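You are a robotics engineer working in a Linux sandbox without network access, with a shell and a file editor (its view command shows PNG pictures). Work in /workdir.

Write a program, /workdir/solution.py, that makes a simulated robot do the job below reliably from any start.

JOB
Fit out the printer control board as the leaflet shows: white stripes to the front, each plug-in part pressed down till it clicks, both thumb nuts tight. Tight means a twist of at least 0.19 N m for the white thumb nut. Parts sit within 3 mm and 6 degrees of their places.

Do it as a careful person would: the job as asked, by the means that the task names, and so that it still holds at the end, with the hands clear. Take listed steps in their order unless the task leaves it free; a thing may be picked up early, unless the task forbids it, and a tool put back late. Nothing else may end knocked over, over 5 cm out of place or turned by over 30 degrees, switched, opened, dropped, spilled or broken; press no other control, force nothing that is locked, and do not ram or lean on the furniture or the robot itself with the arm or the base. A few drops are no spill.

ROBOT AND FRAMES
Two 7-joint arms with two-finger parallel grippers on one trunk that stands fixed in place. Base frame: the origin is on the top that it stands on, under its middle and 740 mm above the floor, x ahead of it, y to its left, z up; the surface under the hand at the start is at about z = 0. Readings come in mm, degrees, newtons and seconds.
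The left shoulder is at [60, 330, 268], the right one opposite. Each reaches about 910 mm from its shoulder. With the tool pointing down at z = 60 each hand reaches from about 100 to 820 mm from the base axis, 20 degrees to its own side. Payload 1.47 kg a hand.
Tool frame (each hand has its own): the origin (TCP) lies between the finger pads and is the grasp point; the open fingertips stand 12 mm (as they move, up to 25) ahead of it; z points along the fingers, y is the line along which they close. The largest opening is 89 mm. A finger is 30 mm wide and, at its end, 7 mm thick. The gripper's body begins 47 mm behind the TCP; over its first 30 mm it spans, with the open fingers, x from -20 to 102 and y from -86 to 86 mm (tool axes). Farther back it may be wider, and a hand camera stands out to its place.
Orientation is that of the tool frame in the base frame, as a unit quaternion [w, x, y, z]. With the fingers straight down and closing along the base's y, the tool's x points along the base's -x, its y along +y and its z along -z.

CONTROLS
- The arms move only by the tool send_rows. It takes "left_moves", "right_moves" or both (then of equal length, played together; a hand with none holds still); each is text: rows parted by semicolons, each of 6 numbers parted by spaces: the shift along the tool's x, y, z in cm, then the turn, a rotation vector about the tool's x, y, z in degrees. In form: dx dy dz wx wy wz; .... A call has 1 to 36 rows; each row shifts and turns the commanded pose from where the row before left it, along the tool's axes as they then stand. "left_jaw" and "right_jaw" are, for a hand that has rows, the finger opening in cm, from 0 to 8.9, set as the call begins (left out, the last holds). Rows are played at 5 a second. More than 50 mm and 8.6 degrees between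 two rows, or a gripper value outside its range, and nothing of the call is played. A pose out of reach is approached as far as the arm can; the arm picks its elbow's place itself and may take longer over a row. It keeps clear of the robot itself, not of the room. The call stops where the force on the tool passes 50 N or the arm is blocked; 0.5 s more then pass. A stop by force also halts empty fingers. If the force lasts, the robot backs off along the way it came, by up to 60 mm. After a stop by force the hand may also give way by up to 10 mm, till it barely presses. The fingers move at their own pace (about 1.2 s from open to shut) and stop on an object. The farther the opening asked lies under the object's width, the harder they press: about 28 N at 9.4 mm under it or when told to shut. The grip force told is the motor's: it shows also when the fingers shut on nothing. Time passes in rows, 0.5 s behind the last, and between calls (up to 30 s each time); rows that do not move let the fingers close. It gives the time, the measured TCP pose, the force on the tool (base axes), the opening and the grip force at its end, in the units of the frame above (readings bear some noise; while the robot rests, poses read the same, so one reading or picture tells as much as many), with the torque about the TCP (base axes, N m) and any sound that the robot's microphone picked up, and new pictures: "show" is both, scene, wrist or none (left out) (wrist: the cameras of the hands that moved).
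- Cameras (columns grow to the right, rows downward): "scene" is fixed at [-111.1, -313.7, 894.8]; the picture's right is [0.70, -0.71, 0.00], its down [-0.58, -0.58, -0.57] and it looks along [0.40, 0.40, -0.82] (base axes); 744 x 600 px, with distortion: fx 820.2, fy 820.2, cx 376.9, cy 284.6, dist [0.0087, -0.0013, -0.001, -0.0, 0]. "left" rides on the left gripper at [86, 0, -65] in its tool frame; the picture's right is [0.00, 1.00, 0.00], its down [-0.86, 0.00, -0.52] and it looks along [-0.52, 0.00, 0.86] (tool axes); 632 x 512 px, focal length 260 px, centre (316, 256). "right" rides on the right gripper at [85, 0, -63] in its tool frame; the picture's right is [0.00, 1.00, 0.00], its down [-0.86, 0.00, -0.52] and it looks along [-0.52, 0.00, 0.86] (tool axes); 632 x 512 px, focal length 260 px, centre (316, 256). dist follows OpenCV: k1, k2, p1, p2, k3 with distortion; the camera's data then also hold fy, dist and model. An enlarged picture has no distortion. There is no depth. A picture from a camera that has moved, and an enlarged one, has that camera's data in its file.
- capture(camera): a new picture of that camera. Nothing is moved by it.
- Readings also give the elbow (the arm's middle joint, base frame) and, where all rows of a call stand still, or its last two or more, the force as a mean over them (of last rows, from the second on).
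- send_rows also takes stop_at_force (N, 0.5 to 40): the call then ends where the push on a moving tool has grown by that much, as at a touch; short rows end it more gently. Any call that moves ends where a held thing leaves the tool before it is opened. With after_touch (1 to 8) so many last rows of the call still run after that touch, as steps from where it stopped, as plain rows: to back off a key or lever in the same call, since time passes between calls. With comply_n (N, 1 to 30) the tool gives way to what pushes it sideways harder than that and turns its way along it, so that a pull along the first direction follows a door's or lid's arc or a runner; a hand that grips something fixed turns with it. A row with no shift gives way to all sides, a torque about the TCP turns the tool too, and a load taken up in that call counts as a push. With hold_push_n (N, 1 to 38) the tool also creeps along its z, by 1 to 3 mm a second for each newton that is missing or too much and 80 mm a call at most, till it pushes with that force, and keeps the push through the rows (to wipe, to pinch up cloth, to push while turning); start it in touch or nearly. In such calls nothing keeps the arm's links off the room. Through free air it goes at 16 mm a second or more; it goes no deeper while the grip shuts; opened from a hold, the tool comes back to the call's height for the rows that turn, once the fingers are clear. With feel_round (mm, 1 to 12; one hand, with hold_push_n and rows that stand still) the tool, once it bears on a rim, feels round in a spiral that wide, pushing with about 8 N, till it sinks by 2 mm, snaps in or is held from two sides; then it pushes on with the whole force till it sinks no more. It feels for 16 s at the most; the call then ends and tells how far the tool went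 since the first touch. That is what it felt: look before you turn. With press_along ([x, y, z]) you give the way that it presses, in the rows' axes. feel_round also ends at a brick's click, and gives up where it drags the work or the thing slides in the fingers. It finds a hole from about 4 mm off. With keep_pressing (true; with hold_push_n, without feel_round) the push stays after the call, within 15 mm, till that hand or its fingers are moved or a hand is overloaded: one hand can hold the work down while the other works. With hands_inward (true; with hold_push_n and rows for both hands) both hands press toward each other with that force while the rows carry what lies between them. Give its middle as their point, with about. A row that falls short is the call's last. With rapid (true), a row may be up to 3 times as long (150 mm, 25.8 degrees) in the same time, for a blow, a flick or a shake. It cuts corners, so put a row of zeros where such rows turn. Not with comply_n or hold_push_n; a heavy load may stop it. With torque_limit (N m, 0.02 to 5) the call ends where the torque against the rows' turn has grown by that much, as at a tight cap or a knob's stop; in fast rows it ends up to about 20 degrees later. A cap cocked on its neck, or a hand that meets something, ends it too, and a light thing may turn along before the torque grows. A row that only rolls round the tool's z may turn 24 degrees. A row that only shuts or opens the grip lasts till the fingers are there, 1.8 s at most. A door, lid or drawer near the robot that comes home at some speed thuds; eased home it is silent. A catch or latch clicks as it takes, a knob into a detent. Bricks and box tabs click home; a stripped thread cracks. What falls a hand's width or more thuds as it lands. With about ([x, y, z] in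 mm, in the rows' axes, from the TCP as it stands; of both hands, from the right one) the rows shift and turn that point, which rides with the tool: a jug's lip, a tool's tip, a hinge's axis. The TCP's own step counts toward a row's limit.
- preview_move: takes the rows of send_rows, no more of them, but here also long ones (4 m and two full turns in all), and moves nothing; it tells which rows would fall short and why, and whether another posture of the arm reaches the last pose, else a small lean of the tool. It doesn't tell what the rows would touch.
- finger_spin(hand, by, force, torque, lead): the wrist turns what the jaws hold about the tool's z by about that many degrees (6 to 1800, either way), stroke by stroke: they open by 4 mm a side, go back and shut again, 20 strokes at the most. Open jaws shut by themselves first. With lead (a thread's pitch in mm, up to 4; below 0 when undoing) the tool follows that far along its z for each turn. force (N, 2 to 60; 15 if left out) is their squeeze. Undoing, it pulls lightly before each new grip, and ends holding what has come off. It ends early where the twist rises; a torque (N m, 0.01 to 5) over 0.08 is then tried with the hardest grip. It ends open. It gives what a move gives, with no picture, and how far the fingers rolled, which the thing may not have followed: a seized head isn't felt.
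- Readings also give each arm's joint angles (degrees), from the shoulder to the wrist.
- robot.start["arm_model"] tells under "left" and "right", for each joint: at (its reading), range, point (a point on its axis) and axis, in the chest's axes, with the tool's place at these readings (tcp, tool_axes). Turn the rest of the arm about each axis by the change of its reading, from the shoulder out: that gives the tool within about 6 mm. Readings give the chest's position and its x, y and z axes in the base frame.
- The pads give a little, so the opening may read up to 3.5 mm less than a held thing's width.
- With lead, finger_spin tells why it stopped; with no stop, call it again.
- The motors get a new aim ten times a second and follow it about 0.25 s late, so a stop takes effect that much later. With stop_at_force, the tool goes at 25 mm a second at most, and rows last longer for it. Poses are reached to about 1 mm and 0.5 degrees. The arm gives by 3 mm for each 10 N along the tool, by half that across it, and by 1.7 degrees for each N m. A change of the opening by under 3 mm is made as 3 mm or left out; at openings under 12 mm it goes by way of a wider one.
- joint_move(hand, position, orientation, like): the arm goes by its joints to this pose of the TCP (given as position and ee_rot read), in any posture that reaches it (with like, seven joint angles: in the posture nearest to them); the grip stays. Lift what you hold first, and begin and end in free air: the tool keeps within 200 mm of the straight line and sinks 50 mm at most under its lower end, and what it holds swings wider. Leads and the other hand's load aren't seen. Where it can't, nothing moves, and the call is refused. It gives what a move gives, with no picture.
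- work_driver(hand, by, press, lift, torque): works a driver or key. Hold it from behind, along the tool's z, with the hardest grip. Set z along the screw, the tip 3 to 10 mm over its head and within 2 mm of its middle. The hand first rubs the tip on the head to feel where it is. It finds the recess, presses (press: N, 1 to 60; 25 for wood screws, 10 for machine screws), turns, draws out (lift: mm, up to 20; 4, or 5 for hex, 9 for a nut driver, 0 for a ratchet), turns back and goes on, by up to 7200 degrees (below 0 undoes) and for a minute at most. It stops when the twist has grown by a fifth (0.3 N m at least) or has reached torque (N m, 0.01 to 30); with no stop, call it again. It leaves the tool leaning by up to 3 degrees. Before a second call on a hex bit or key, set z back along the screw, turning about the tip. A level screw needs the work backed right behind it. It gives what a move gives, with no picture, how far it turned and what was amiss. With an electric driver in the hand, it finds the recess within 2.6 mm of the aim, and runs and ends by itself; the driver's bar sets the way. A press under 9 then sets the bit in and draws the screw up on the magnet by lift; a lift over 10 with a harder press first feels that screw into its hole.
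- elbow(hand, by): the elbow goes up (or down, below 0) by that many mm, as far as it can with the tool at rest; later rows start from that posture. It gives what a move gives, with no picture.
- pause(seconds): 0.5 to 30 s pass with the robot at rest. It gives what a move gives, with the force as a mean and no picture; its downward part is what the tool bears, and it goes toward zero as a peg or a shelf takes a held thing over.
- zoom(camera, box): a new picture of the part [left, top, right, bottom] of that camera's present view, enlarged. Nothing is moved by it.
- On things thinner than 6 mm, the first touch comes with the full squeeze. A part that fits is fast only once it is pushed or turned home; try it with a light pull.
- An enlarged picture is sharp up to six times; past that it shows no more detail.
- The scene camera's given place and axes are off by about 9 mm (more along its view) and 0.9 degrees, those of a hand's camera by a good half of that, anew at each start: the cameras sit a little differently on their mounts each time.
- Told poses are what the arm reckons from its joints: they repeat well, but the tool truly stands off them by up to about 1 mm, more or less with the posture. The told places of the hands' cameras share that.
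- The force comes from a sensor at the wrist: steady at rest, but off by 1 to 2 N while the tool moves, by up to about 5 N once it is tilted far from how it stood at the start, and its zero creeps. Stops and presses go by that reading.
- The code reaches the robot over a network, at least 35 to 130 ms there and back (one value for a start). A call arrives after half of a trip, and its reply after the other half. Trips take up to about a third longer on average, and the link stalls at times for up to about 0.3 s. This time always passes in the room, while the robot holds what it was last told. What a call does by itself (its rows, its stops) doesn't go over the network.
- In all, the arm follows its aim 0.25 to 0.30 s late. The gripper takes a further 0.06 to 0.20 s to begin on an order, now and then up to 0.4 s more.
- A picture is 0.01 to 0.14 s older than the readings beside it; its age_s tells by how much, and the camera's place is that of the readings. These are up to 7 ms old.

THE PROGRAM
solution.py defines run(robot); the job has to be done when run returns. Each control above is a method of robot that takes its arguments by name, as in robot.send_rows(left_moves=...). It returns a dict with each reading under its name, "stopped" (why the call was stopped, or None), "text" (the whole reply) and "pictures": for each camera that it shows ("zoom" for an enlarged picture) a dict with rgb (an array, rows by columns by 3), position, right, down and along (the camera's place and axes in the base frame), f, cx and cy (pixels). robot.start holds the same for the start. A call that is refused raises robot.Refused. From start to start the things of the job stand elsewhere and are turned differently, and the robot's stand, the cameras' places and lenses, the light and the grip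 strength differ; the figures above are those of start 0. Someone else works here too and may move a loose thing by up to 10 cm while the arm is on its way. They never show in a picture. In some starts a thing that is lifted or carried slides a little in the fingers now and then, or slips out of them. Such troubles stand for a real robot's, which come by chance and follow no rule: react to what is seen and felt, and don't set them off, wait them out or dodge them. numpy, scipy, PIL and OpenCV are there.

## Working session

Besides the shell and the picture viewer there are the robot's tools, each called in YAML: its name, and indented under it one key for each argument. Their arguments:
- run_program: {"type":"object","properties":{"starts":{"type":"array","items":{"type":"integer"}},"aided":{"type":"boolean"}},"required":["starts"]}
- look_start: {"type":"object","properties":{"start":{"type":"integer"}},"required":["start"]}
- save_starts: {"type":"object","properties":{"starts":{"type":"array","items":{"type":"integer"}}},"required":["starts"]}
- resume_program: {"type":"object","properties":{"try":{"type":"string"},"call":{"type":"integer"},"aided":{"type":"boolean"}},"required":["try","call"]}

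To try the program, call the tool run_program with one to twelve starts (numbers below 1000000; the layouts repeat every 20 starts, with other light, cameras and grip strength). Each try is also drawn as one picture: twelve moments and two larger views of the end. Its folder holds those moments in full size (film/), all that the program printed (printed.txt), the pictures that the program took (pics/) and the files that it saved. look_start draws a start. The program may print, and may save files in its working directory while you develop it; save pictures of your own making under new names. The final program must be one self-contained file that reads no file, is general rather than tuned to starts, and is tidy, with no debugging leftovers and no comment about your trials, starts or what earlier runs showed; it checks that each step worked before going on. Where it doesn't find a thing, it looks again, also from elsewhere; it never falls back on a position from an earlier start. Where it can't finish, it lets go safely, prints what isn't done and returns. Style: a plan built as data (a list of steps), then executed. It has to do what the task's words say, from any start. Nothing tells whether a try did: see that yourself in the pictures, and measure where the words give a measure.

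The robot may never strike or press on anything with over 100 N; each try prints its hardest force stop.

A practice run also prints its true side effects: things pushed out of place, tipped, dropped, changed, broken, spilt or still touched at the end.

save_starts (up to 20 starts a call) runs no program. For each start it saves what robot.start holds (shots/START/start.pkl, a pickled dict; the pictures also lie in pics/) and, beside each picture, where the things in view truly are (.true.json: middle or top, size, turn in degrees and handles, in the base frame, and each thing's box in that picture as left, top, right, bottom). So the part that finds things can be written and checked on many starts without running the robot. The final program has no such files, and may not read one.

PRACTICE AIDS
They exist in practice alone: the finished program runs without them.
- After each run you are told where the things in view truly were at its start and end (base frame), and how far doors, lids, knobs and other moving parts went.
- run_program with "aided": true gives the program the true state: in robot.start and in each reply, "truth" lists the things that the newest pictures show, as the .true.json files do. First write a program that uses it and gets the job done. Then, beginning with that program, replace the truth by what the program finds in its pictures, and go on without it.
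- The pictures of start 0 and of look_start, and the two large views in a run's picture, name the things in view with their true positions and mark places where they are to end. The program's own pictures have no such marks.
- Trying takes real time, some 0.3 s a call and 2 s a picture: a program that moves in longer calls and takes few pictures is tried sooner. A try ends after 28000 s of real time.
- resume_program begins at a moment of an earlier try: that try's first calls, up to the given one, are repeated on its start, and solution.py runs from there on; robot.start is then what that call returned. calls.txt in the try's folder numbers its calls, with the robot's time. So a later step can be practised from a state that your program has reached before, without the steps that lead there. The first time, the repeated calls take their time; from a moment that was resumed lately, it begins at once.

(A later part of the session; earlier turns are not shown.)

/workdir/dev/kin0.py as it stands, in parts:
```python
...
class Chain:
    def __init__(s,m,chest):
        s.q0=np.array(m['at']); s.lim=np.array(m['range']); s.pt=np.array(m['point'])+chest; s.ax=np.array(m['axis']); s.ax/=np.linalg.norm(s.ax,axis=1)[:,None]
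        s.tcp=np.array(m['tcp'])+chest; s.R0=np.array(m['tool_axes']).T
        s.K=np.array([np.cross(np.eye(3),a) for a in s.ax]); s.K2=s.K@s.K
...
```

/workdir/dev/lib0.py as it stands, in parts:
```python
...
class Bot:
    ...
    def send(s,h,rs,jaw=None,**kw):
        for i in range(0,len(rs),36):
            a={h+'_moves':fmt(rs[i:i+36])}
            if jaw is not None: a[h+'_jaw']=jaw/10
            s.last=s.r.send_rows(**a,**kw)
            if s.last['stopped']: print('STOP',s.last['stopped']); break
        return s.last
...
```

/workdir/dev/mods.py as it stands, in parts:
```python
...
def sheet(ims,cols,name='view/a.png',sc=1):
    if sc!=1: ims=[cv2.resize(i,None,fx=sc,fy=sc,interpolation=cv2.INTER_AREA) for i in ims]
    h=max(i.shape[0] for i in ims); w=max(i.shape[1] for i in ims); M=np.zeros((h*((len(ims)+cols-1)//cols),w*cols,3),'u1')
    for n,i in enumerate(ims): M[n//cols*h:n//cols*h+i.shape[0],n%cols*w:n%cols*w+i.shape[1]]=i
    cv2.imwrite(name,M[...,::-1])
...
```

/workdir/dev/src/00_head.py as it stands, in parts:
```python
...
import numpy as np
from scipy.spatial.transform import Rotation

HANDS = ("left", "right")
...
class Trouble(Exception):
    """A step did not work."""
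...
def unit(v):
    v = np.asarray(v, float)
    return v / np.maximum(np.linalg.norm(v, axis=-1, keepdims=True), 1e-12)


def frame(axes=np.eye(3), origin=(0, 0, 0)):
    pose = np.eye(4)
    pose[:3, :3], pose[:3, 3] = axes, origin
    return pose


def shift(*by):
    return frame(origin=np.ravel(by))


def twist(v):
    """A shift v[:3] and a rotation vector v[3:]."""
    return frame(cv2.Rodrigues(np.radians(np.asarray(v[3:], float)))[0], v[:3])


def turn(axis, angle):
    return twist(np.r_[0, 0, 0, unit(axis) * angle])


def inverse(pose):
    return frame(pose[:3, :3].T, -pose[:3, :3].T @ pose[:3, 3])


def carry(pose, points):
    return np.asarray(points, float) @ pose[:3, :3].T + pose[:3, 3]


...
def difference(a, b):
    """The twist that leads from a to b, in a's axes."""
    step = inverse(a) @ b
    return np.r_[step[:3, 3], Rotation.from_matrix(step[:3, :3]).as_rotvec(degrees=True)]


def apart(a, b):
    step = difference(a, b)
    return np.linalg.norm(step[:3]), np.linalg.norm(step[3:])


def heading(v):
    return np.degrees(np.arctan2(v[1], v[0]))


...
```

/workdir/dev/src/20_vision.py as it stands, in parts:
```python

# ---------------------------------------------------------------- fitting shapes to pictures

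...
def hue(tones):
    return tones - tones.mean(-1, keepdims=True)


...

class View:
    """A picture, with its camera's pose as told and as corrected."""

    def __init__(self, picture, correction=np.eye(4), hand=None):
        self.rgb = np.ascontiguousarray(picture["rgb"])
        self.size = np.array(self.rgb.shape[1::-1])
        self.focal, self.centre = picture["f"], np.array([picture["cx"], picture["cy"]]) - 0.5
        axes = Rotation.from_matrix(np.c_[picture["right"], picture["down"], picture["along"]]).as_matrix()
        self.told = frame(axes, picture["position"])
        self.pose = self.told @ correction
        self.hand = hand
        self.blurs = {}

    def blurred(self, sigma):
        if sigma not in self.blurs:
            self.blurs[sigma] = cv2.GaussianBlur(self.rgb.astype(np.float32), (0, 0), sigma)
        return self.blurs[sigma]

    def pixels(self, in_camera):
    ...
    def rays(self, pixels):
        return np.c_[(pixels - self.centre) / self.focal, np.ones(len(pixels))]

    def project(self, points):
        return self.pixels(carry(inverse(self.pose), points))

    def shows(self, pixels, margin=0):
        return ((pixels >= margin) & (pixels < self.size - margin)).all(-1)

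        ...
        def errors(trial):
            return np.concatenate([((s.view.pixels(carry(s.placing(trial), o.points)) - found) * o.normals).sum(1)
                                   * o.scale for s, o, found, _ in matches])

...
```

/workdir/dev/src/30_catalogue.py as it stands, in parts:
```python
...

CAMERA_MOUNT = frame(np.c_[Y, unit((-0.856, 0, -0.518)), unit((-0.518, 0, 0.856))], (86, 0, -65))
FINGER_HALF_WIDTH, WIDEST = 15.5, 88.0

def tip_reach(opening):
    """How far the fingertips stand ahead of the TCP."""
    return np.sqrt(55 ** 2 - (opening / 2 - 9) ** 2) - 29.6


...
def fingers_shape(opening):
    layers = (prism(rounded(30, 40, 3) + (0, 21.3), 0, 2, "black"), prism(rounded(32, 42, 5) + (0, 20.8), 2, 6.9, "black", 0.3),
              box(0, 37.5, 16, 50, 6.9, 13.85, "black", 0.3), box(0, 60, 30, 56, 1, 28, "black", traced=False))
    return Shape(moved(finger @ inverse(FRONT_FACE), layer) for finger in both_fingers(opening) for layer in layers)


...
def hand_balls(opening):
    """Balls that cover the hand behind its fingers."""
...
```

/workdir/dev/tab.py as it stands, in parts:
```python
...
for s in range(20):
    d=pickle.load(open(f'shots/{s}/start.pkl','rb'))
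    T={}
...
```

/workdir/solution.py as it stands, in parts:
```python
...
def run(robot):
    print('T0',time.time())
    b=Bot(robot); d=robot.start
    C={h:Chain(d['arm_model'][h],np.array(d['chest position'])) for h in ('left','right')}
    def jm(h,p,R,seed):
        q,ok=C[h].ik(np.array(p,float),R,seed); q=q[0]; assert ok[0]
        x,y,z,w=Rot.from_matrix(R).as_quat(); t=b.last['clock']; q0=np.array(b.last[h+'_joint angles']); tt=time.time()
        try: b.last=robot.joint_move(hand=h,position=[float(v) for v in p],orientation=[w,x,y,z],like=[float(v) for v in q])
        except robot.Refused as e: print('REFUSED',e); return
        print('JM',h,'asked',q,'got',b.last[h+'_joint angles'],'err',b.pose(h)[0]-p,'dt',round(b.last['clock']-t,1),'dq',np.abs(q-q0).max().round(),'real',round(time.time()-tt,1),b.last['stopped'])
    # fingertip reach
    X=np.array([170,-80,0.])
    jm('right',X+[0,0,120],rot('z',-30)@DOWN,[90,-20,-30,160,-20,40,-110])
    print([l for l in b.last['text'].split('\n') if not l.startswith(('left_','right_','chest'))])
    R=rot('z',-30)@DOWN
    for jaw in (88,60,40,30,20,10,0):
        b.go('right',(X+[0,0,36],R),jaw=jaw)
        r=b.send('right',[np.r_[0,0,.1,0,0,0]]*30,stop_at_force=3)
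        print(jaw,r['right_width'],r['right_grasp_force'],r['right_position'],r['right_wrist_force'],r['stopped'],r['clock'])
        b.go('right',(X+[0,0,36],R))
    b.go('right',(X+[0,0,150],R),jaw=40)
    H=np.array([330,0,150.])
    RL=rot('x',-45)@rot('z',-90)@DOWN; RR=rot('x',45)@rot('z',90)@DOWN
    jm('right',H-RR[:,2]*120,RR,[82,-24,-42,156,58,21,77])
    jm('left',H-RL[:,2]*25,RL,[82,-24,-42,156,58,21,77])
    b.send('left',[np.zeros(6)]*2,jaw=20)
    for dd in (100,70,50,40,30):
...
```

```bash
cd /workdir && python3 - <<'EOF'
p='dev/src/20_vision.py'; s=open(p).read()
a=s.index('class View:'); b=s.index('    def blurred')
s=s[:a]+'''class View:
    """A picture from a hand's camera, balanced by gains so that the table is grey."""

    def __init__(self, picture, tool, mount, gains=1.0):
        self.rgb = picture["rgb"].astype(np.float32) * np.float32(gains)
        self.size = np.array(self.rgb.shape[1::-1])
        self.focal, self.centre = picture["f"], np.array([picture["cx"], picture["cy"]]) - 0.5
        self.tool, self.pose = tool, tool @ mount
        self.blurs = {}

'''+s[b:]
s=s.replace("cv2.GaussianBlur(self.rgb.astype(np.float32), (0, 0), sigma)","cv2.GaussianBlur(self.rgb, (0, 0), sigma)")
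open(p,'w').write(s)
p='dev/src/30_catalogue.py'; s=open(p).read()
s=s.replace('''CAMERA_MOUNT = frame(np.c_[Y, unit((-0.856, 0, -0.518)), unit((-0.518, 0, 0.856))], (86, 0, -65))
''','')
open(p,'w').write(s)
p='dev/src/00_head.py'; s=open(p).read()
s=s.replace('''from scipy.spatial.transform import Rotation
''','''from scipy import ndimage
from scipy.sparse.csgraph import dijkstra
from scipy.spatial import ConvexHull, cKDTree
from scipy.spatial.transform import Rotation
''')
s=s.replace('''def shift(*by):''','''def square_frame(axes, origin):
    """A frame from its three axes, given with rounding errors."""
    return frame(Rotation.from_matrix(np.transpose(axes)).as_matrix(), origin)


def shift(*by):''')
s=s.replace('''def heading(v):''','''def between(a, b, count):
    """Evenly spaced poses on the straight way from a to b, with b as the last."""
    step = difference(a, b)
    return [a @ twist(step * (i + 1) / count) for i in range(count)]


def heading(v):''')
open(p,'w').write(s)
EOF
cat > dev/src/40_room.py <<'EOF'


# ---------------------------------------------------------------- what is on the table

@dataclass(eq=False)
class Thing:
    kind: Kind
    pose: np.ndarray
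    quality: float = 1.0

    @property
    def middle(self):
        return carry(self.pose, self.kind.shape.middle)

    def distance(self, points):
        return self.kind.shape.distance(carry(inverse(self.pose), points))


def grown(mask, by):
    return cv2.dilate(mask.astype(np.uint8), cv2.getStructuringElement(cv2.MORPH_ELLIPSE, (2 * by + 1,) * 2)) > 0


def silhouette(view, shape, pose):
    mask = np.zeros(view.rgb.shape[:2], np.uint8)
    for solid in shape.solids:
        in_camera = carry(inverse(view.pose) @ pose, solid.corners)
        if in_camera[:, 2].min() > 10:
            cv2.fillConvexPoly(mask, cv2.convexHull(view.pixels(in_camera).round().astype(np.int32)), 1)
    return mask > 0


def ball_silhouettes(view, balls):
    mask = np.zeros(view.rgb.shape[:2], np.uint8)
    around = unit(np.array([p for p in itertools.product((-1, 0, 1), repeat=3) if any(p)]))
    for ball in balls:
        in_camera = carry(inverse(view.pose), ball[:3] + around * ball[3] * 1.08)
        in_camera = in_camera[in_camera[:, 2] > 10]
        if len(in_camera) > 2:
            cv2.fillConvexPoly(mask, cv2.convexHull(view.pixels(in_camera).round().astype(np.int32)), 1)
    return mask > 0


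def bare_table(view, hidden):
    """The pixels that show the table, and its colour. It is the widest smooth region, and those like it."""
    logs = np.log(view.blurred(1.2) + 10)
    slope = np.hypot(*(cv2.Sobel(logs, cv2.CV_32F, *order) / 8 for order in ((1, 0), (0, 1)))).max(2)
    looking_down = (view.rays(np.indices(view.size).T.reshape(-1, 2)) @ view.pose[2, :3] < -0.3).reshape(slope.shape)
    regions, count = ndimage.label(~grown(slope > 0.022, 1) & ~hidden & looking_down)
    areas = np.bincount(regions.ravel(), minlength=count + 1)[1:]
    wide = np.flatnonzero(areas > 400) + 1
    if not len(wide):
        return np.zeros(slope.shape, bool), None
    colours = np.array([np.median(logs[regions == region], axis=0) for region in wide])
    table = colours[areas[wide - 1].argmax()]
    alike = (np.linalg.norm(hue(colours - table), axis=1) < 0.06) & (np.abs((colours - table).mean(1) + 0.1) < 0.3)
    return np.isin(regions, wide[alike]), np.exp(table) - 10


class Room:
    """The things that are known, and a grid of cells that count as blocked until the table is seen through them."""

    CELL, CORNER, COUNTS = 6.0, np.array((-90, -660, 3)), (135, 220, 48)

    def __init__(self):
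        self.things = []
        self.unseen = np.ones(self.COUNTS, bool)
        self.blocked = self.skin = None

    def centres(self, cells):
        return np.argwhere(cells).astype(np.float32) * self.CELL + self.CORNER.astype(np.float32)

    def open_up(self, is_free):
        self.unseen[self.unseen] = ~is_free(self.centres(self.unseen))
        self.skin = None

    def carve(self, view, clear_pixels):
        def is_free(points):
            pixels = view.project(points).round().astype(int)
            shown = view.shows(pixels)
            shown[shown] = clear_pixels[pixels[shown, 1], pixels[shown, 0]]
            return shown
        self.open_up(is_free)

    def distance_to_unknown(self, points):
        if self.skin is None:
            lumps, _ = ndimage.label(self.unseen, np.ones((3, 3, 3)))
            self.blocked = self.unseen & np.isin(lumps, np.unique(lumps[:, :, 0]))
            self.skin = cKDTree(self.centres(self.blocked & ~ndimage.binary_erosion(self.blocked)))
        distance = np.minimum(self.skin.query(points, distance_upper_bound=110)[0], 110)
        cells = np.clip(((points - self.CORNER) / self.CELL).round().astype(int), 0, np.subtract(self.COUNTS, 1))
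        inside = self.blocked[tuple(cells.T)] & (points[:, 2] < self.COUNTS[2] * self.CELL)
        return np.where(inside, -distance, distance - self.CELL / 3)

    def distance_to_things(self, points, without=()):
        distance = np.full(len(points), 110.0)
        for thing in self.things:
            near = np.linalg.norm(points - thing.middle, axis=1) < thing.kind.shape.radius + 80
            if thing not in without and near.any():
                distance[near] = np.minimum(distance[near], thing.distance(points[near]))
        return distance

    def clearance(self, balls, without=()):
        """How far each ball (x, y, z, radius) is from everything on the table, and from the table."""
        points = balls[..., :3].reshape(-1, 3)
        distance = np.minimum.reduce([points[:, 2], self.distance_to_unknown(points), self.distance_to_things(points, without)])
        return distance.reshape(balls.shape[:-1]) - balls[..., 3]
EOF
cat > dev/src/50_arms.py <<'EOF'


# ---------------------------------------------------------------- arms

MAST = np.array([(-10, 0, z, 35) for z in range(30, 1000, 45)], float)


def placed_balls(poses, balls):
    centres = np.einsum("nij,mj->nmi", poses[:, :3, :3], balls[:, :3]) + poses[:, None, :3, 3]
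    return np.concatenate([centres, np.broadcast_to(balls[:, 3:], (len(poses), len(balls), 1))], axis=2)


def gap_between(balls, others):
    """For each set of balls, its least distance from the others."""
    distance = np.linalg.norm(balls[..., :, None, :3] - others[..., None, :, :3], axis=-1)
    return (distance - balls[..., :, None, 3] - others[..., None, :, 3]).min((-1, -2))


class Arm:
    """One arm: its geometry, its newest readings and what it holds."""

    def __init__(self, name, start):
        self.name = name
        model, chest = start["arm_model"][name], square_frame(start["chest axes"], start["chest position"])
        self.zero, self.limits = np.array(model["at"]), np.array(model["range"])
        self.points, self.axes = carry(chest, model["point"]), unit(model["axis"]) @ chest[:3, :3].T
        self.tool = chest @ square_frame(model["tool_axes"], model["tcp"])
        self.column = np.array([(*self.points[0, :2], z, 62) for z in np.linspace(10, self.points[0, 2], 6)])
        self.read(start)
        self.aim = self.pose
        picture = start["pictures"][name]
        camera = square_frame([picture[axis] for axis in ("right", "down", "along")], picture["position"])
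        self.mount, self.gains = inverse(self.pose) @ camera, np.ones(3)
        self.wide = View(picture, self.pose, self.mount)
        self.load = None

    def read(self, reply):
        w, *xyz = reply[self.name + "_ee_rot"]
        self.pose = frame(Rotation.from_quat([*xyz, w]).as_matrix(), reply[self.name + "_position"])
        self.joints = np.array(reply[self.name + "_joint angles"])
        self.force = np.array(reply[self.name + "_wrist_force"])
        self.opening = max(reply[self.name + "_width"], 0.0)

    def frames(self, postures):
        """For each posture, the tool's pose, and a point on each joint's axis with its direction."""
        angles, moves = np.radians(postures - self.zero), np.tile(np.eye(4), (len(postures), 1, 1))
        points, axes = [], []
        for point, axis, angle in zip(self.points, self.axes, angles.T[..., None, None]):
            points.append(moves[:, :3, :3] @ point + moves[:, :3, 3])
            axes.append(moves[:, :3, :3] @ axis)
            spin = np.zeros((4, 4))
            spin[:3, :3], spin[:3, 3] = np.cross(np.eye(3), axis), np.cross(point, axis)
            moves = moves @ (np.eye(4) + np.sin(angle) * spin + (1 - np.cos(angle)) * (spin @ spin))
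        return moves @ self.tool, np.stack(points, 1), np.stack(axes, 1)

    def solve(self, targets, postures, rounds, easing_rounds=0):
        """Postures that reach the targets, and how freely the tool can move there (0: not reached)."""
        for count in range(rounds):
            tools, points, axes = self.frames(postures)
            turns = Rotation.from_matrix(targets[:, :3, :3] @ tools[:, :3, :3].transpose(0, 2, 1)).as_rotvec()
            error = np.c_[(targets - tools)[:, :3, 3] / 300, turns][..., None]
            effect = np.concatenate([np.cross(axes, tools[:, None, :3, 3] - points) / 300, axes], 2)
            square = effect.transpose(0, 2, 1) @ effect
            ease = -np.radians(postures)[..., None] * np.c_[[0, 0, 0.12, 0, 0.04, 0, 0.04]] * (count < easing_rounds)
            step = ease + effect @ np.linalg.solve(square + 1e-3 * np.eye(6), error - effect.transpose(0, 2, 1) @ ease)
            step = step[..., 0] / np.maximum(1, 2 * np.abs(step).max(1))
            postures = np.clip(postures + np.degrees(step), self.limits[:, 0] + 5, self.limits[:, 1] - 5)
        freedom = np.sqrt(np.abs(np.linalg.eigvalsh(square)[:, 0]))
        return postures, freedom * (np.linalg.norm(error[..., 0], axis=1) < 3e-3)

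    def balls(self, postures, opening=None):
        """For each posture, balls that cover the upper arm, the forearm, the hand, and the fingers with their load."""
        opening = self.opening if opening is None else opening
        tools, points, axes = self.frames(postures)
        shoulder, elbow, wrist = points[:, 1], points[:, 3], points[:, 4]
        back = axes[:, 4] * np.sign((axes[:, 4] * (elbow - wrist)).sum(1))[:, None]
        upper = [shoulder + (elbow - shoulder) * share for share in (0, 0.3, 0.6, 1)]
        fore = [wrist + back * length for length in (0, 70, 140, 210, 280)]
        links = [np.pad(np.stack(centres, 1), ((0, 0), (0, 0), (0, 1)), constant_values=62) for centres in (upper, fore)]
        ends = [(0, side * (opening / 2 + 4), tip_reach(opening) - 14, 20) for side in (-1, 1)]
        if self.load:
            shape = self.load.kind.shape
            count = int(shape.radius // 20) + 1
            along = shape.middle + np.outer(np.arange(1 - count, count) * 17, X)
            ends += [(*centre, min(shape.radius, 26)) for centre in carry(self.load.pose, along)]
        return *links, placed_balls(tools, hand_balls(opening)), placed_balls(tools, np.array(ends))

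    def body(self, posture=None):
        posture = self.joints if posture is None else posture
        return np.concatenate([self.column] + [balls[0] for balls in self.balls(posture[None])])


Approach = namedtuple("Approach", "cost arm posture poses choice")


class Rig:
    """Plans and makes the moves of both arms, and takes their pictures."""

    def __init__(self, robot):
        self.robot, self.room = robot, Room()
        self.arms = [Arm(name, robot.start) for name in HANDS]
        self.random = np.random.default_rng(0)

    def other(self, arm):
        return self.arms[arm is self.arms[0]]

    def call(self, control, **arguments):
        reply = getattr(self.robot, control)(**arguments)
        for arm in self.arms:
            arm.read(reply)
        return reply

    # Planning

    def clearance(self, arm, postures, opening=None, other_body=None, close_work=False):
        """For each posture, the arm's distance from all else. Close work leaves the hand's end to finer checks."""
        upper, fore, hand, ends = arm.balls(postures, opening)
        other_body = self.other(arm).body() if other_body is None else other_body
        tool = hand if close_work else np.concatenate([hand, ends], 1)
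        moving = np.concatenate([fore, tool], 1)
        hand_gap = self.room.clearance(tool).min(1) + (12 if close_work else 0)
        return np.minimum.reduce([
            hand_gap, self.room.clearance(fore).min(1), gap_between(moving, np.r_[MAST, other_body]),
            gap_between(upper[:, 2:], np.r_[MAST, other_body]), gap_between(tool, arm.column),
            gap_between(tool, upper), gap_between(hand[:, :-2], fore[:, 2:]) + 15])

    def approaches(self, arm, strokes, penalties=0.0, opening=None, other_body=None, seeds=14):
        """For each stroke (a list of poses) that the arm can follow, its best posture at the first; best first."""
        strokes = np.array(strokes)
        targets = np.repeat(strokes, seeds, axis=0)
        first = self.random.uniform((-160, -60, -70, 60, -150, -40, -170), (160, 40, 70, 170, 150, 110, 170), (len(targets), 7))
        first[::seeds] = arm.joints
        first[1::2, :6] = arm.joints[:6] / 2 + arm.zero[:6] / 2
        first, freedom = arm.solve(targets[:, 0], first, 36, 24)
        rows = np.flatnonzero(freedom > 0.04)
        if not len(rows):
            return []
        first = postures = first[rows]
        choices, worst = rows // seeds, np.zeros(len(rows))
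        for index in range(strokes.shape[1]):
            postures, freedom = arm.solve(targets[rows, index], postures, 5)
            gap = self.clearance(arm, postures, opening, other_body, close_work=index > 0)
            slack = np.minimum(postures - arm.limits[:, 0], arm.limits[:, 1] - postures).min(1)
            elbow = arm.frames(postures)[1][:, 3, 2]
            strain = (np.maximum(25 - slack, 0) / 8 + np.maximum(0.2 - freedom, 0) * 20 + np.maximum(480 - elbow, 0) / 60
                      + np.maximum(35 - gap, 0) / 10)
            worst = np.maximum(worst, np.where((freedom > 0.04) & (gap > 10) & (slack > 8), strain, np.inf))
        costs = worst + np.abs(first - arm.joints).max(1) / 120 + np.broadcast_to(penalties, len(strokes))[choices]
        best = {}
        for row in np.argsort(costs):
            if np.isfinite(costs[row]):
                best.setdefault(choices[row], Approach(costs[row], arm, first[row], strokes[choices[row]], choices[row]))
        return list(best.values())

    def route(self, arm, goal):
        """Postures to pass on the way to the goal: the shortest free way through a web of random ones."""
        ends = np.array([arm.joints, goal])
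        margin = min(20, self.clearance(arm, ends).min() - 2)

        def passable(a, b):
            return self.clearance(arm, np.linspace(a, b, int(np.abs(a - b).max() / 2.5) + 2)).min() > margin

        if passable(*ends):
            return [goal]
        lifts = np.array([shift(0, 0, height) @ pose for height in (60, 140, 240) for pose in arm.frames(ends)[0]])
        raised = arm.solve(lifts, np.tile(ends, (3, 1)), 15)[0]
        for spread in (15, 35, 60):
            shares = self.random.random((150, 1))
            nodes = np.r_[raised, shares * raised[4] + (1 - shares) * raised[5] + self.random.normal(0, spread, (150, 7))]
            nodes = np.clip(nodes, arm.limits[:, 0] + 10, arm.limits[:, 1] - 10)
            nodes = np.r_[ends, nodes[self.clearance(arm, nodes) > margin][:70]]
            lengths, checked = np.linalg.norm(nodes[:, None] - nodes, axis=2) + 20, set()
            for _ in range(250):
                before, path = dijkstra(lengths, indices=0, return_predecessors=True)[1], [1]
                while path[0] > 0:
                    path.insert(0, before[path[0]])
                if path[0] < 0:
                    break
                unchecked = [leg for leg in zip(path, path[1:]) if leg not in checked]
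                if not unchecked:
                    return list(nodes[path[1:]])
                a, b = unchecked[0]
                checked.add((a, b))
                if not passable(nodes[a], nodes[b]):
                    lengths[a, b] = lengths[b, a] = np.inf
        raise Trouble(f"the {arm.name} arm finds no free way")

    # Moving

    def travel(self, approach):
        arm, path = approach.arm, [approach.arm.joints]
        for posture in self.route(arm, approach.posture):
            path += list(np.linspace(path[-1], posture, int(np.abs(posture - path[-1]).max() // 70) + 2)[1:])
        poses = [*arm.frames(np.array(path))[0][1:-1], approach.poses[0]]
        for posture, pose in zip(path[1:], poses):
            *xyz, w = Rotation.from_matrix(pose[:3, :3]).as_quat().tolist()
            try:
                reply = self.call("joint_move", hand=arm.name, position=pose[:3, 3].tolist(), orientation=[w, *xyz],
                                  like=posture.tolist())
            except self.robot.Refused as refusal:
                raise Trouble(f"a move was refused: {refusal}")
            arm.aim = pose
            if reply["stopped"] or apart(arm.pose, pose)[0] > 8:
                arm.aim = arm.pose
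                raise Trouble(f"the {arm.name} arm was held up: {reply['stopped']}")

    def go_to_any(self, arm, poses, penalties=0.0):
        """Takes the tool to the handiest of these poses; False if it can reach none."""
        for approach in self.approaches(arm, [[pose] for pose in poses], penalties)[:2]:
            try:
                self.travel(approach)
                return True
            except Trouble:
                continue
        return False

    def play(self, arm, poses, opening=None, **options):
        """Plays one row for each pose."""
        rows = [difference(a, b) / (10, 10, 10, 1, 1, 1) for a, b in zip([arm.aim, *poses], poses)]
        options[arm.name + "_moves"] = "; ".join(" ".join(f"{value:.4f}" for value in row) for row in rows)
        if opening is not None:
            options[arm.name + "_jaw"] = round(float(np.clip(opening, 0, WIDEST)) / 10, 2)
        reply = self.call("send_rows", **options)
        arm.aim = arm.pose if reply["stopped"] or "hold_push_n" in options or "comply_n" in options else poses[-1]
        return reply

    def glide(self, arm, *waypoints, pace=25, **options):
        """Moves the tool straight through the waypoints, by at most pace mm in each row."""
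        poses = [arm.aim]
        for waypoint in waypoints:
            length, angle = apart(poses[-1], waypoint)
            poses += between(poses[-1], waypoint, int(max(length / pace, angle / 6)) + 1)
        for first in range(1, len(poses), 36):
            reply = self.play(arm, poses[first:first + 36], **options)
            if reply["stopped"]:
                break
        return reply

    def set_jaws(self, arm, opening):
        self.play(arm, [arm.aim], opening)
        return arm.opening

    # Looking

    def look(self, arm):
        return View(self.robot.capture(camera=arm.name)["pictures"][arm.name], arm.pose, arm.mount, arm.gains)

    def zoom(self, arm, points):
        """An enlarged picture of these points, or None if the camera does not have their middle in view."""
        in_camera = carry(inverse(arm.pose @ arm.mount), points)
        pixels, size = arm.wide.pixels(in_camera), arm.wide.size
        if in_camera[:, 2].min() < 20 or not arm.wide.shows(pixels.mean(0), 8):
            return None
        span = size * np.clip((np.ptp(pixels, axis=0) / size).max(), 1 / 6, 1)
        corner = np.clip((pixels.min(0) + pixels.max(0) - span) / 2, 0, size - span)
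        picture = self.robot.zoom(camera=arm.name, box=np.r_[corner, corner + span].round().astype(int).tolist())
        return View(picture["pictures"]["zoom"], arm.pose, arm.mount, arm.gains)


def viewpoints(arm, target, distance, slant=10, bearings=range(0, 360, 45)):
    """Tool poses from which the camera looks at the target, at a slant from above toward each bearing."""
    poses = []
    for bearing in bearings:
        along = carry(turn(Z, bearing) @ turn(Y, -slant), -Z)
        right = carry(turn(Z, bearing), Y)
        camera = frame(np.c_[right, np.cross(along, right), along], target - along * distance)
        poses.append(camera @ inverse(arm.mount))
    return poses
EOF
cat > dev/build.py <<'EOF'
"""python3 dev/build.py [extra.py]  -> solution.py (src + optional dev tail)"""
import glob,sys
s=''.join(open(f).read() for f in sorted(glob.glob('/workdir/dev/src/*.py')))
for f in sys.argv[1:]: s+='\n\n'+open(f).read()
open('/workdir/solution.py','w').write(s); compile(s,'solution.py','exec'); print(len(s.splitlines()),'lines')
EOF
cat > dev/x_survey.py <<'EOF'
import pickle,time
def run(robot):
    rig=Rig(robot); log=[]; t0=time.process_time()
    for arm in rig.arms: rig.glide(arm,shift(0,0,400-arm.pose[2,3])@arm.pose)
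    def snap(arm,tag,pts=None):
        if pts is None: p=robot.capture(camera=arm.name)['pictures'][arm.name]
        else:
            v=rig.zoom(arm,pts)
            if v is None: return
            p=dict(rgb=v.rgb.astype('u1'),f=v.focal,cx=v.centre[0]+.5,cy=v.centre[1]+.5)
        log.append(dict(tag=tag,hand=arm.name,pic=p,tool=arm.pose,mount=arm.mount,opening=arm.opening,joints=[a.joints for a in rig.arms]))
    for arm,side in zip(rig.arms,(1,-1)):
        o=rig.other(arm)
        print(rig.go_to_any(o,viewpoints(o,np.array([330,-side*430,0.]),480)))
        snap(arm,'fingers',carry(arm.pose,[(0,-70,0),(0,70,0)]))
        for x,y in ((400,100),(130,130),(230,360),(400,380)):
            ok=rig.go_to_any(arm,viewpoints(arm,np.array([x,side*y,0.]),470)); print(arm.name,x,y,ok,arm.joints.round(),round(time.process_time()-t0,1))
            if ok: snap(arm,'wide')
    pickle.dump((robot.start,log),open('log.pkl','wb'))
EOF
python3 dev/build.py dev/x_survey.py
```

```text
915 lines
```

run_program:
  starts: [4,15,12]

```text
start 4: the program ran to its end; ended at 20 s after 22 calls; force stops 0; side effects: none; picture: runs/007_start4/film.png
truly, at the start (base frame, mm): orange fan bridge middle [427.0, -14.0, 8.0], turned -89.0 degrees; green motor driver middle [215.0, 229.0, 7.0], turned 81.0 degrees; green motor driver middle [151.0, 320.0, 7.0], turned 166.0 degrees; green motor driver middle [197.0, 412.0, 7.0], turned 125.0 degrees; purple motor driver middle [235.0, 142.0, 8.0], turned 48.0 degrees; purple motor driver middle [273.0, 332.0, 7.0], turned 3.0 degrees; blue radio module middle [417.0, 263.0, 7.0], turned 129.0 degrees; red fuse middle [140.0, -88.0, 3.0], turned -29.0 degrees; blue fuse middle [177.0, -159.0, 3.0], turned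 103.0 degrees; wide terminal block middle [125.0, 82.0, 6.0], turned 162.0 degrees; narrow terminal block middle [212.0, -10.0, 6.0], turned 60.0 degrees; white thumb nut middle [330.0, -103.0, 8.0], turned 10.0 degrees; white thumb nut middle [426.0, -174.0, 8.0], turned -86.0 degrees; leaflet middle [584.0, 80.0, 133.0], turned -90.0 degrees; teal filament spool middle [315.0, 435.0, 84.0], turned 0.0 degrees; grey spool chock middle [315.0, 435.0, 11.0], turned -90.0 degrees
truly, at the end (base frame, mm): orange fan bridge middle [427.0, -14.0, 8.0], turned -89.0 degrees; green motor driver middle [215.0, 229.0, 7.0], turned 81.0 degrees; green motor driver middle [151.0, 320.0, 7.0], turned 166.0 degrees; green motor driver middle [197.0, 412.0, 7.0], turned 125.0 degrees; purple motor driver middle [235.0, 142.0, 8.0], turned 48.0 degrees; purple motor driver middle [273.0, 332.0, 7.0], turned 3.0 degrees; blue radio module middle [417.0, 263.0, 7.0], turned 129.0 degrees; red fuse middle [140.0, -88.0, 3.0], turned -29.0 degrees; blue fuse middle [177.0, -159.0, 3.0], turned 103.0 degrees; wide terminal block middle [125.0, 82.0, 6.0], turned 162.0 degrees; narrow terminal block middle [212.0, -10.0, 6.0], turned 60.0 degrees; white thumb nut middle [330.0, -103.0, 8.0], turned 10.0 degrees; white thumb nut middle [426.0, -174.0, 8.0], turned -86.0 degrees; teal filament spool middle [315.0, 435.0, 84.0], turned 0.0 degrees; black thumb nut middle [240.0, -438.0, 64.0], turned -90.0 degrees; small white gear middle [281.0, -500.0, 67.0], turned 0.0 degrees
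True
left 400 100 True [  42.  -10.  -15.  105.   17.   91. -108.] 0.2
left 130 130 True [  63.  -45.   -5.  131.   15.  104. -117.] 0.2
left 230 360 True [  19.  -52.  -21.  130.    1.  113. -127.] 0.3
left 400 380 True [  12.  -25.  -24.  117.   11.   90. -100.] 0.3
True
right 400 100 True [  33.   -1.   -4.   93.   10.  106. -149.] 0.4
right 130 130 True [  55.  -45.    0.  131.   18.  106. -122.] 0.5
right 230 360 True [  -6.  -47.   -8.  130.    7.  114. -144.] 0.5
right 400 380 True [  23.  -17.  -31.  107.    5.  104. -140.] 0.6

start 15: the program ran to its end; ended at 25 s after 23 calls; force stops 0; side effects: none; picture: runs/007_start15/film.png
truly, at the start (base frame, mm): orange fan bridge middle [375.0, -20.0, 8.0], turned -90.0 degrees; green motor driver middle [180.0, 75.0, 7.0], turned 70.0 degrees; green motor driver middle [7.0, 90.0, 7.0], turned 123.0 degrees; green motor driver middle [319.0, 109.0, 7.0], turned -95.0 degrees; purple motor driver middle [323.0, 179.0, 7.0], turned 104.0 degrees; purple motor driver middle [315.0, 254.0, 7.0], turned 57.0 degrees; blue radio module middle [378.0, 245.0, 7.0], turned 168.0 degrees; red fuse middle [267.0, -190.0, 3.0], turned -15.0 degrees; blue fuse middle [137.0, -135.0, 3.0], turned -3.0 degrees; wide terminal block middle [395.0, -170.0, 6.0], turned -48.0 degrees; narrow terminal block middle [262.0, -289.0, 6.0], turned -69.0 degrees; white thumb nut middle [324.0, -157.0, 8.0], turned -82.0 degrees; white thumb nut middle [313.0, -240.0, 8.0], turned -105.0 degrees; teal filament spool middle [265.0, 335.0, 84.0], turned 0.0 degrees; leaflet middle [534.0, -20.0, 133.0], turned -90.0 degrees; white plug holder middle [190.0, -220.0, 5.0], turned -90.0 degrees
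truly, at the end (base frame, mm): orange fan bridge middle [375.0, -20.0, 8.0], turned -90.0 degrees; green motor driver middle [180.0, 75.0, 7.0], turned 70.0 degrees; green motor driver middle [7.0, 90.0, 7.0], turned 123.0 degrees; green motor driver middle [319.0, 109.0, 7.0], turned -95.0 degrees; purple motor driver middle [323.0, 179.0, 7.0], turned 104.0 degrees; purple motor driver middle [315.0, 254.0, 7.0], turned 57.0 degrees; blue radio module middle [378.0, 245.0, 7.0], turned 168.0 degrees; red fuse middle [267.0, -190.0, 3.0], turned -15.0 degrees; blue fuse middle [137.0, -135.0, 3.0], turned -3.0 degrees; wide terminal block middle [395.0, -170.0, 6.0], turned -48.0 degrees; narrow terminal block middle [262.0, -289.0, 6.0], turned -69.0 degrees; white thumb nut middle [324.0, -157.0, 8.0], turned -82.0 degrees; white thumb nut middle [313.0, -240.0, 8.0], turned -105.0 degrees; teal filament spool middle [265.0, 335.0, 84.0], turned 0.0 degrees; ball bearing middle [308.0, 435.0, 15.0], turned -90.0 degrees; ball bearing middle [266.0, 435.0, 15.0], turned -90.0 degrees
True
left 400 100 True [  42.   -1.  -12.   94.   10.  106. -150.] 0.2
left 130 130 True [  63.  -45.   -5.  131.   15.  105. -118.] 0.2
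left 230 360 True [  19.  -52.  -21.  130.    0.  113. -128.] 0.3
left 400 380 True [   9.  -25.  -21.  117.   12.   90. -101.] 0.3
True
right 400 100 True [ 37. -20.  -8. 118.  16.  72. -65.] 0.4
right 130 130 True [  83.  -48.  -16.  132.    9.  102. -106.] 0.5
right 230 360 True [  -6.  -47.   -8.  130.    6.  114. -144.] 0.5
right 400 380 True [  14.  -16.  -24.  108.    6.  104. -142.] 0.6

start 12: the program ran to its end; ended at 24 s after 24 calls; force stops 0; side effects: none; picture: runs/007_start12/film.png
truly, at the start (base frame, mm): orange fan bridge middle [419.0, -145.0, 8.0], turned 85.0 degrees; green motor driver middle [109.0, 96.0, 7.0], turned -169.0 degrees; green motor driver middle [308.0, 229.0, 7.0], turned 41.0 degrees; green motor driver middle [431.0, 0.0, 7.0], turned 170.0 degrees; purple motor driver middle [161.0, 151.0, 7.0], turned 145.0 degrees; purple motor driver middle [286.0, 280.0, 7.0], turned -2.0 degrees; blue radio module middle [205.0, 10.0, 7.0], turned -112.0 degrees; red fuse middle [168.0, -166.0, 3.0], turned 114.0 degrees; blue fuse middle [163.0, 99.0, 3.0], turned -46.0 degrees; wide terminal block middle [347.0, -311.0, 6.0], turned 89.0 degrees; narrow terminal block middle [131.0, 10.0, 6.0], turned -103.0 degrees; white thumb nut middle [235.0, -50.0, 8.0], turned -149.0 degrees; white thumb nut middle [341.0, -211.0, 8.0], turned -80.0 degrees; leaflet middle [584.0, 30.0, 133.0], turned -90.0 degrees; leaflet middle [534.0, -550.0, 133.0], turned -90.0 degrees; clogged drive shaft middle [255.0, -380.0, 39.0], turned -90.0 degrees
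truly, at the end (base frame, mm): orange fan bridge middle [419.0, -145.0, 8.0], turned 85.0 degrees; green motor driver middle [109.0, 96.0, 7.0], turned -169.0 degrees; green motor driver middle [308.0, 229.0, 7.0], turned 41.0 degrees; green motor driver middle [431.0, 0.0, 7.0], turned 170.0 degrees; purple motor driver middle [161.0, 151.0, 7.0], turned 145.0 degrees; purple motor driver middle [286.0, 280.0, 7.0], turned -2.0 degrees; blue radio module middle [205.0, 10.0, 7.0], turned -112.0 degrees; red fuse middle [168.0, -166.0, 3.0], turned 114.0 degrees; blue fuse middle [163.0, 99.0, 3.0], turned -46.0 degrees; wide terminal block middle [347.0, -311.0, 6.0], turned 89.0 degrees; narrow terminal block middle [131.0, 10.0, 6.0], turned -103.0 degrees; white thumb nut middle [235.0, -50.0, 8.0], turned -149.0 degrees; white thumb nut middle [341.0, -211.0, 8.0], turned -80.0 degrees; teal filament spool middle [315.0, 385.0, 84.0], turned 0.0 degrees; leaflet middle [534.0, -550.0, 133.0], turned -90.0 degrees; black thumb nut middle [240.0, -488.0, 64.0], turned -90.0 degrees
True
left 400 100 True [  38.   -1.   -8.   94.   10.  106. -149.] 0.2
left 130 130 True [  64.  -46.   -5.  131.   15.  104. -117.] 0.2
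left 230 360 True [  19.  -52.  -21.  130.    0.  113. -127.] 0.3
left 400 380 True [   9.  -25.  -21.  117.   12.   90. -100.] 0.3
True
right 400 100 True [ -2.  -6.  40.  98. -13.  99. 127.] 0.4
right 130 130 True [ 66. -56.  11. 138. -11.  91.  72.] 0.5
right 230 360 True [-28. -53.  18. 132.  -5. 109. 115.] 0.6
right 400 380 True [ -8. -27.   8. 121. -18.  85.  90.] 0.6
```

```bash
cd /workdir && wc -l dev/src/* && cat > dev/t1.py <<'EOF'
import sys; sys.path.insert(0,'dev')
from mods import *
ims=[]
for s in (4,15):
    start,log=pickle.load(open(f'runs/007_start{s}/log.pkl','rb')); arms=[Arm(h,start) for h in HANDS]
    for e in log:
        if e['tag']!='wide': continue
        v=View(e['pic'],e['tool'],e['mount']); i=HANDS.index(e['hand'])
        balls=np.r_[MAST,arms[i].column,arms[1-i].body(e['joints'][1-i])]
        hid=ball_silhouettes(v,balls)|grown(silhouette(v,fingers_shape(e['opening']),e['tool']),6); hid[int(512*.8):]=True
        t=time.time(); m,c=bare_table(v,hid); print(c,time.time()-t)
        im=np.clip((v.rgb/255.)**.8*255,0,255); im[m]=im[m]*[.8,1.15,.8]
        cv2.drawContours(im,cv2.findContours(hid.astype('u1'),cv2.RETR_LIST,cv2.CHAIN_APPROX_NONE)[0],-1,(255,0,255),1)
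        ims.append(im.clip(0,255).astype('u1'))
sheet(ims,4,sc=.75)
EOF
python3 dev/t1.py
```

```text
  108 dev/src/00_head.py
   94 dev/src/10_solids.py
  175 dev/src/20_vision.py
  143 dev/src/30_catalogue.py
  106 dev/src/40_room.py
  268 dev/src/50_arms.py
  894 total
[117.72 115.82 109.66] 0.053157806396484375
[113.55 110.29 103.53] 0.039682626724243164
[120.49 118.6  112.83] 0.03991985321044922
[110.88 109.54 104.35] 0.0432124137878418
[124.73 122.69 115.67] 0.042398691177368164
[129.48 126.03 117.3 ] 0.03878021240234375
[124.54 122.28 115.33] 0.03902173042297363
[123.19 120.71 113.44] 0.04383087158203125
[136.32 131.86 131.11] 0.04519486427307129
[151.75 146.01 144.44] 0.03800654411315918
[130.98 125.1  122.04] 0.04002046585083008
[149.03 142.12 139.59] 0.04322457313537598
[139.29 137.68 138.25] 0.04401898384094238
[146.39 145.14 144.74] 0.041635990142822266
[142.8  142.37 142.37] 0.041210174560546875
[161.98 160.86 159.88] 0.04269862174987793
```

View /workdir/view/a.png

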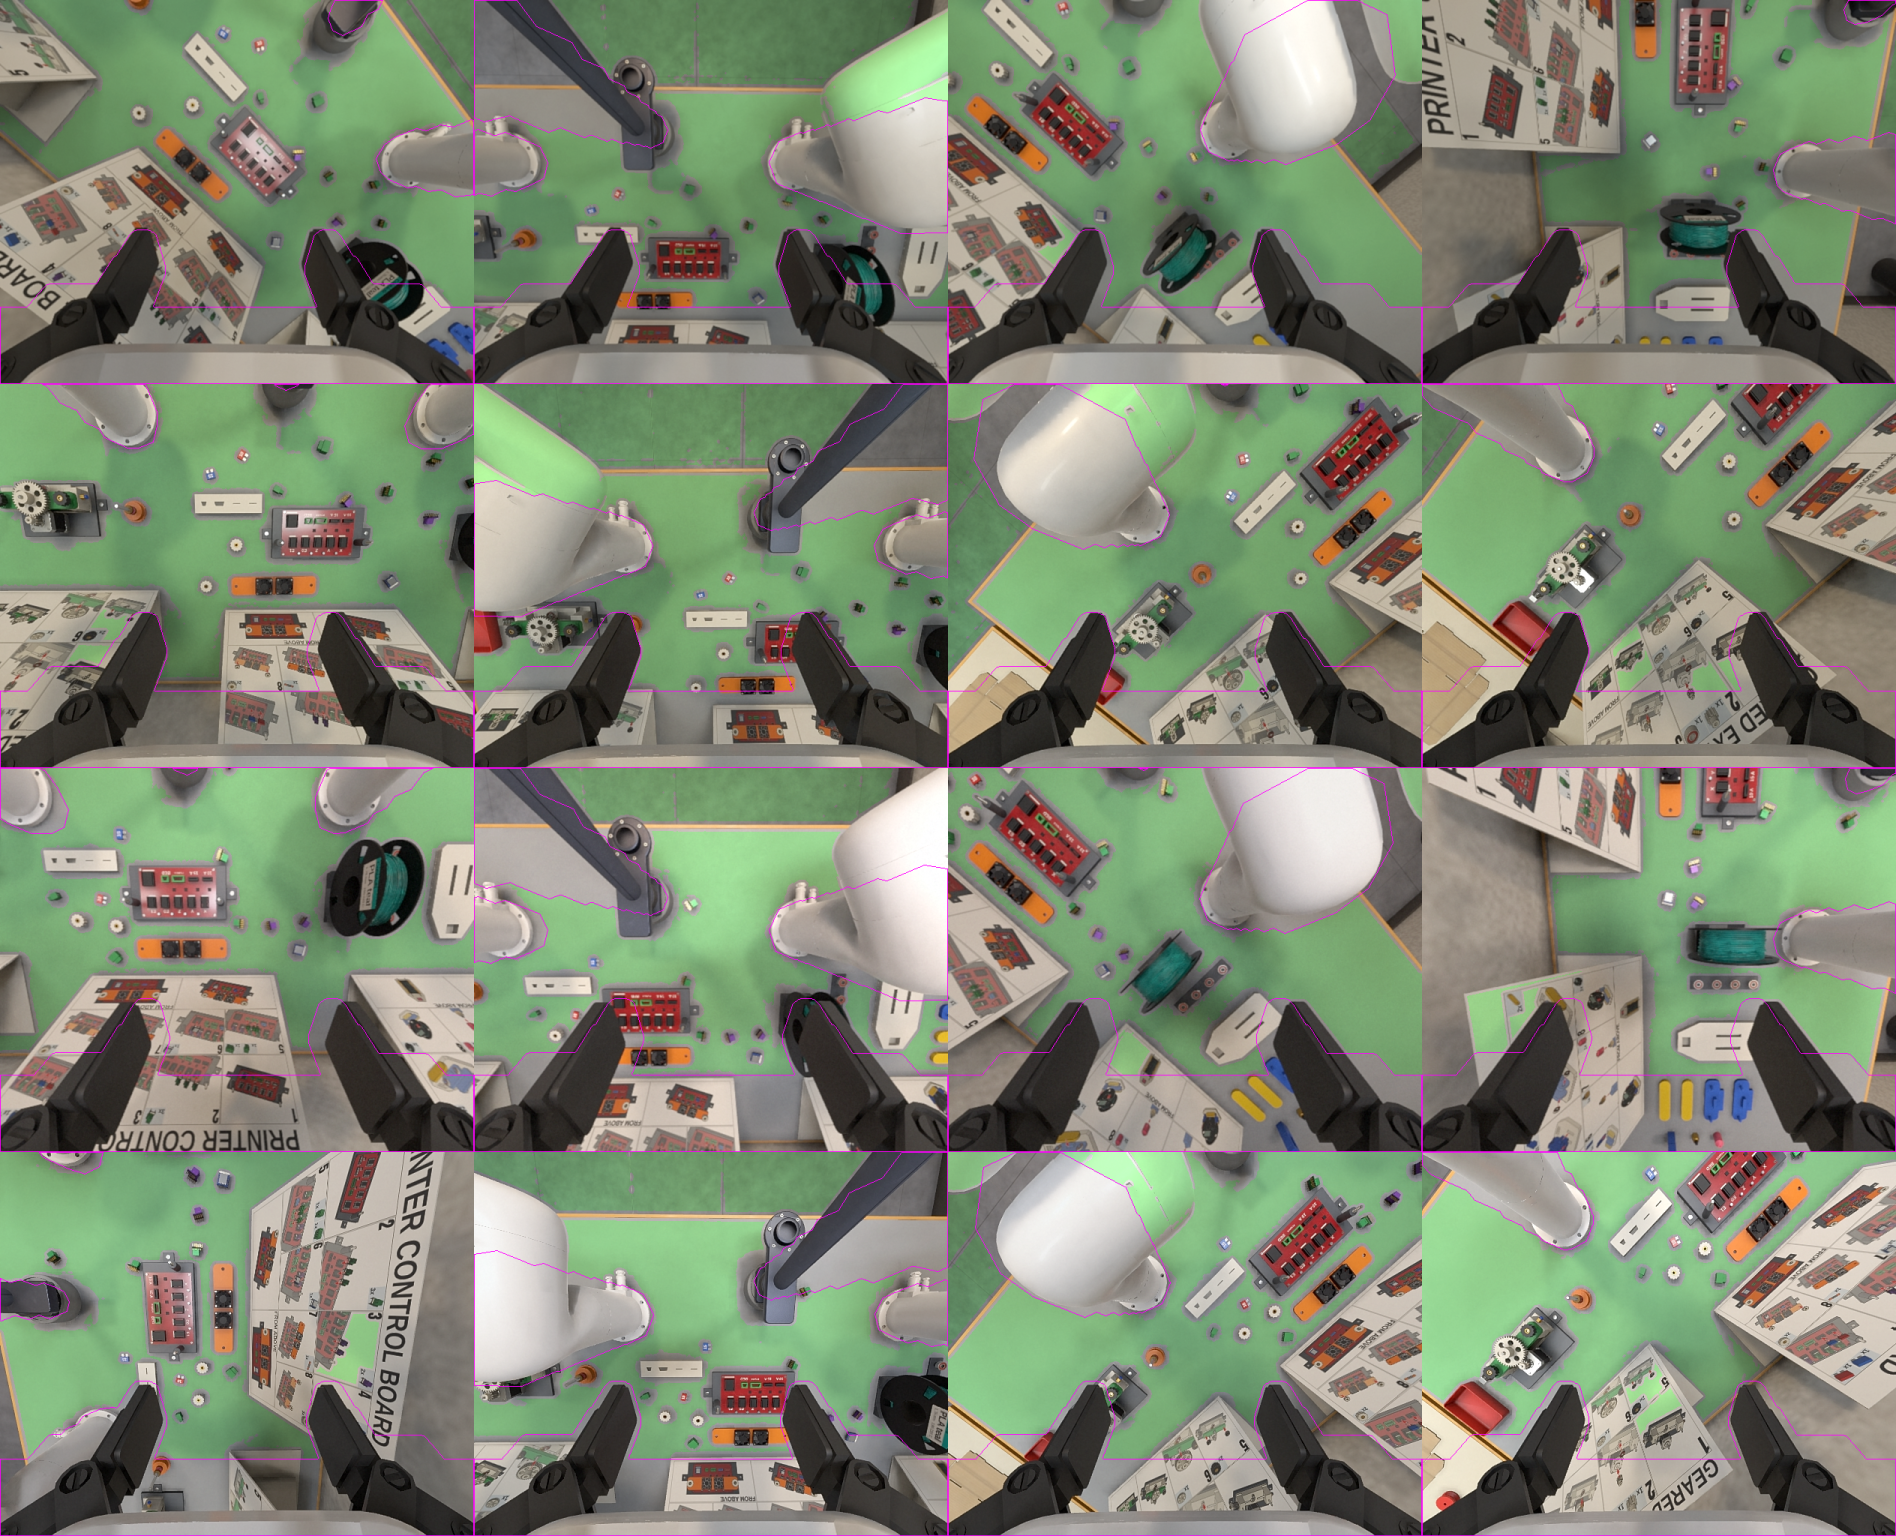

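```bash
cd /workdir && python3 - <<'EOF'
p='dev/src/50_arms.py'; s=open(p).read()
s=s.replace('''MAST = np.array([(-10, 0, z, 35) for z in range(30, 1000, 45)], float)''','''MAST = np.array([(0, 0, 20, 48), (0, 0, 65, 42), (42, 0, 112, 33), (0, 0, 112, 33), (-40, 0, 112, 33), (-75, 0, 112, 42)]
                + [(-z / 30, 0, z, 28) for z in range(150, 1000, 35)], float)''')
open(p,'w').write(s)
EOF
cat > dev/t1.py <<'EOF'
import sys; sys.path.insert(0,'dev')
from mods import *
ims=[]
def over(v,arms,qs,skip=None):
    im=np.clip((v.rgb/255.)**.8*255,0,255).astype('u1')
    cont=lambda m,c:cv2.drawContours(im,cv2.findContours(m.astype('u1'),cv2.RETR_LIST,cv2.CHAIN_APPROX_NONE)[0],-1,c,1)
    cont(ball_silhouettes(v,MAST),(255,255,0))
    for k,(a,q) in enumerate(zip(arms,qs)):
        b=a.body(q) if k!=skip else np.r_[a.column,a.balls(q[None])[0][0][:-1]]
        cont(ball_silhouettes(v,b),(255,0,255))
        _,P,A=a.frames(q[None])
        for j in (1,3,5):
            pp=np.array([P[0,j],P[0,j]+A[0,j]*100])
            if carry(inverse(v.pose),pp)[:,2].min()>30:
                u=v.project(pp).astype(int); cv2.arrowedLine(im,tuple(u[0]),tuple(u[1]),(255,0,0),2)
    return im
start,log=pickle.load(open(f'runs/007_start4/log.pkl','rb')); arms=[Arm(h,start) for h in HANDS]
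W=[e for e in log if e['tag']=='wide']
for e in (W[1],W[2],W[6]): ims.append(over(View(e['pic'],e['tool'],e['mount']),arms,e['joints'],HANDS.index(e['hand'])))
for s in (0,6,10,11,18,3):
    d=pickle.load(open(f'shots/{s}/start.pkl','rb')); arms=[Arm(h,d) for h in HANDS]; p=d['pictures']['scene']
    ims.append(over(View(p,square_frame([p[k] for k in('right','down','along')],p['position']),np.eye(4)),arms,[a.joints for a in arms]))
sheet(ims,3,sc=.75)
EOF
python3 dev/t1.py
```

```text
(no output)
```

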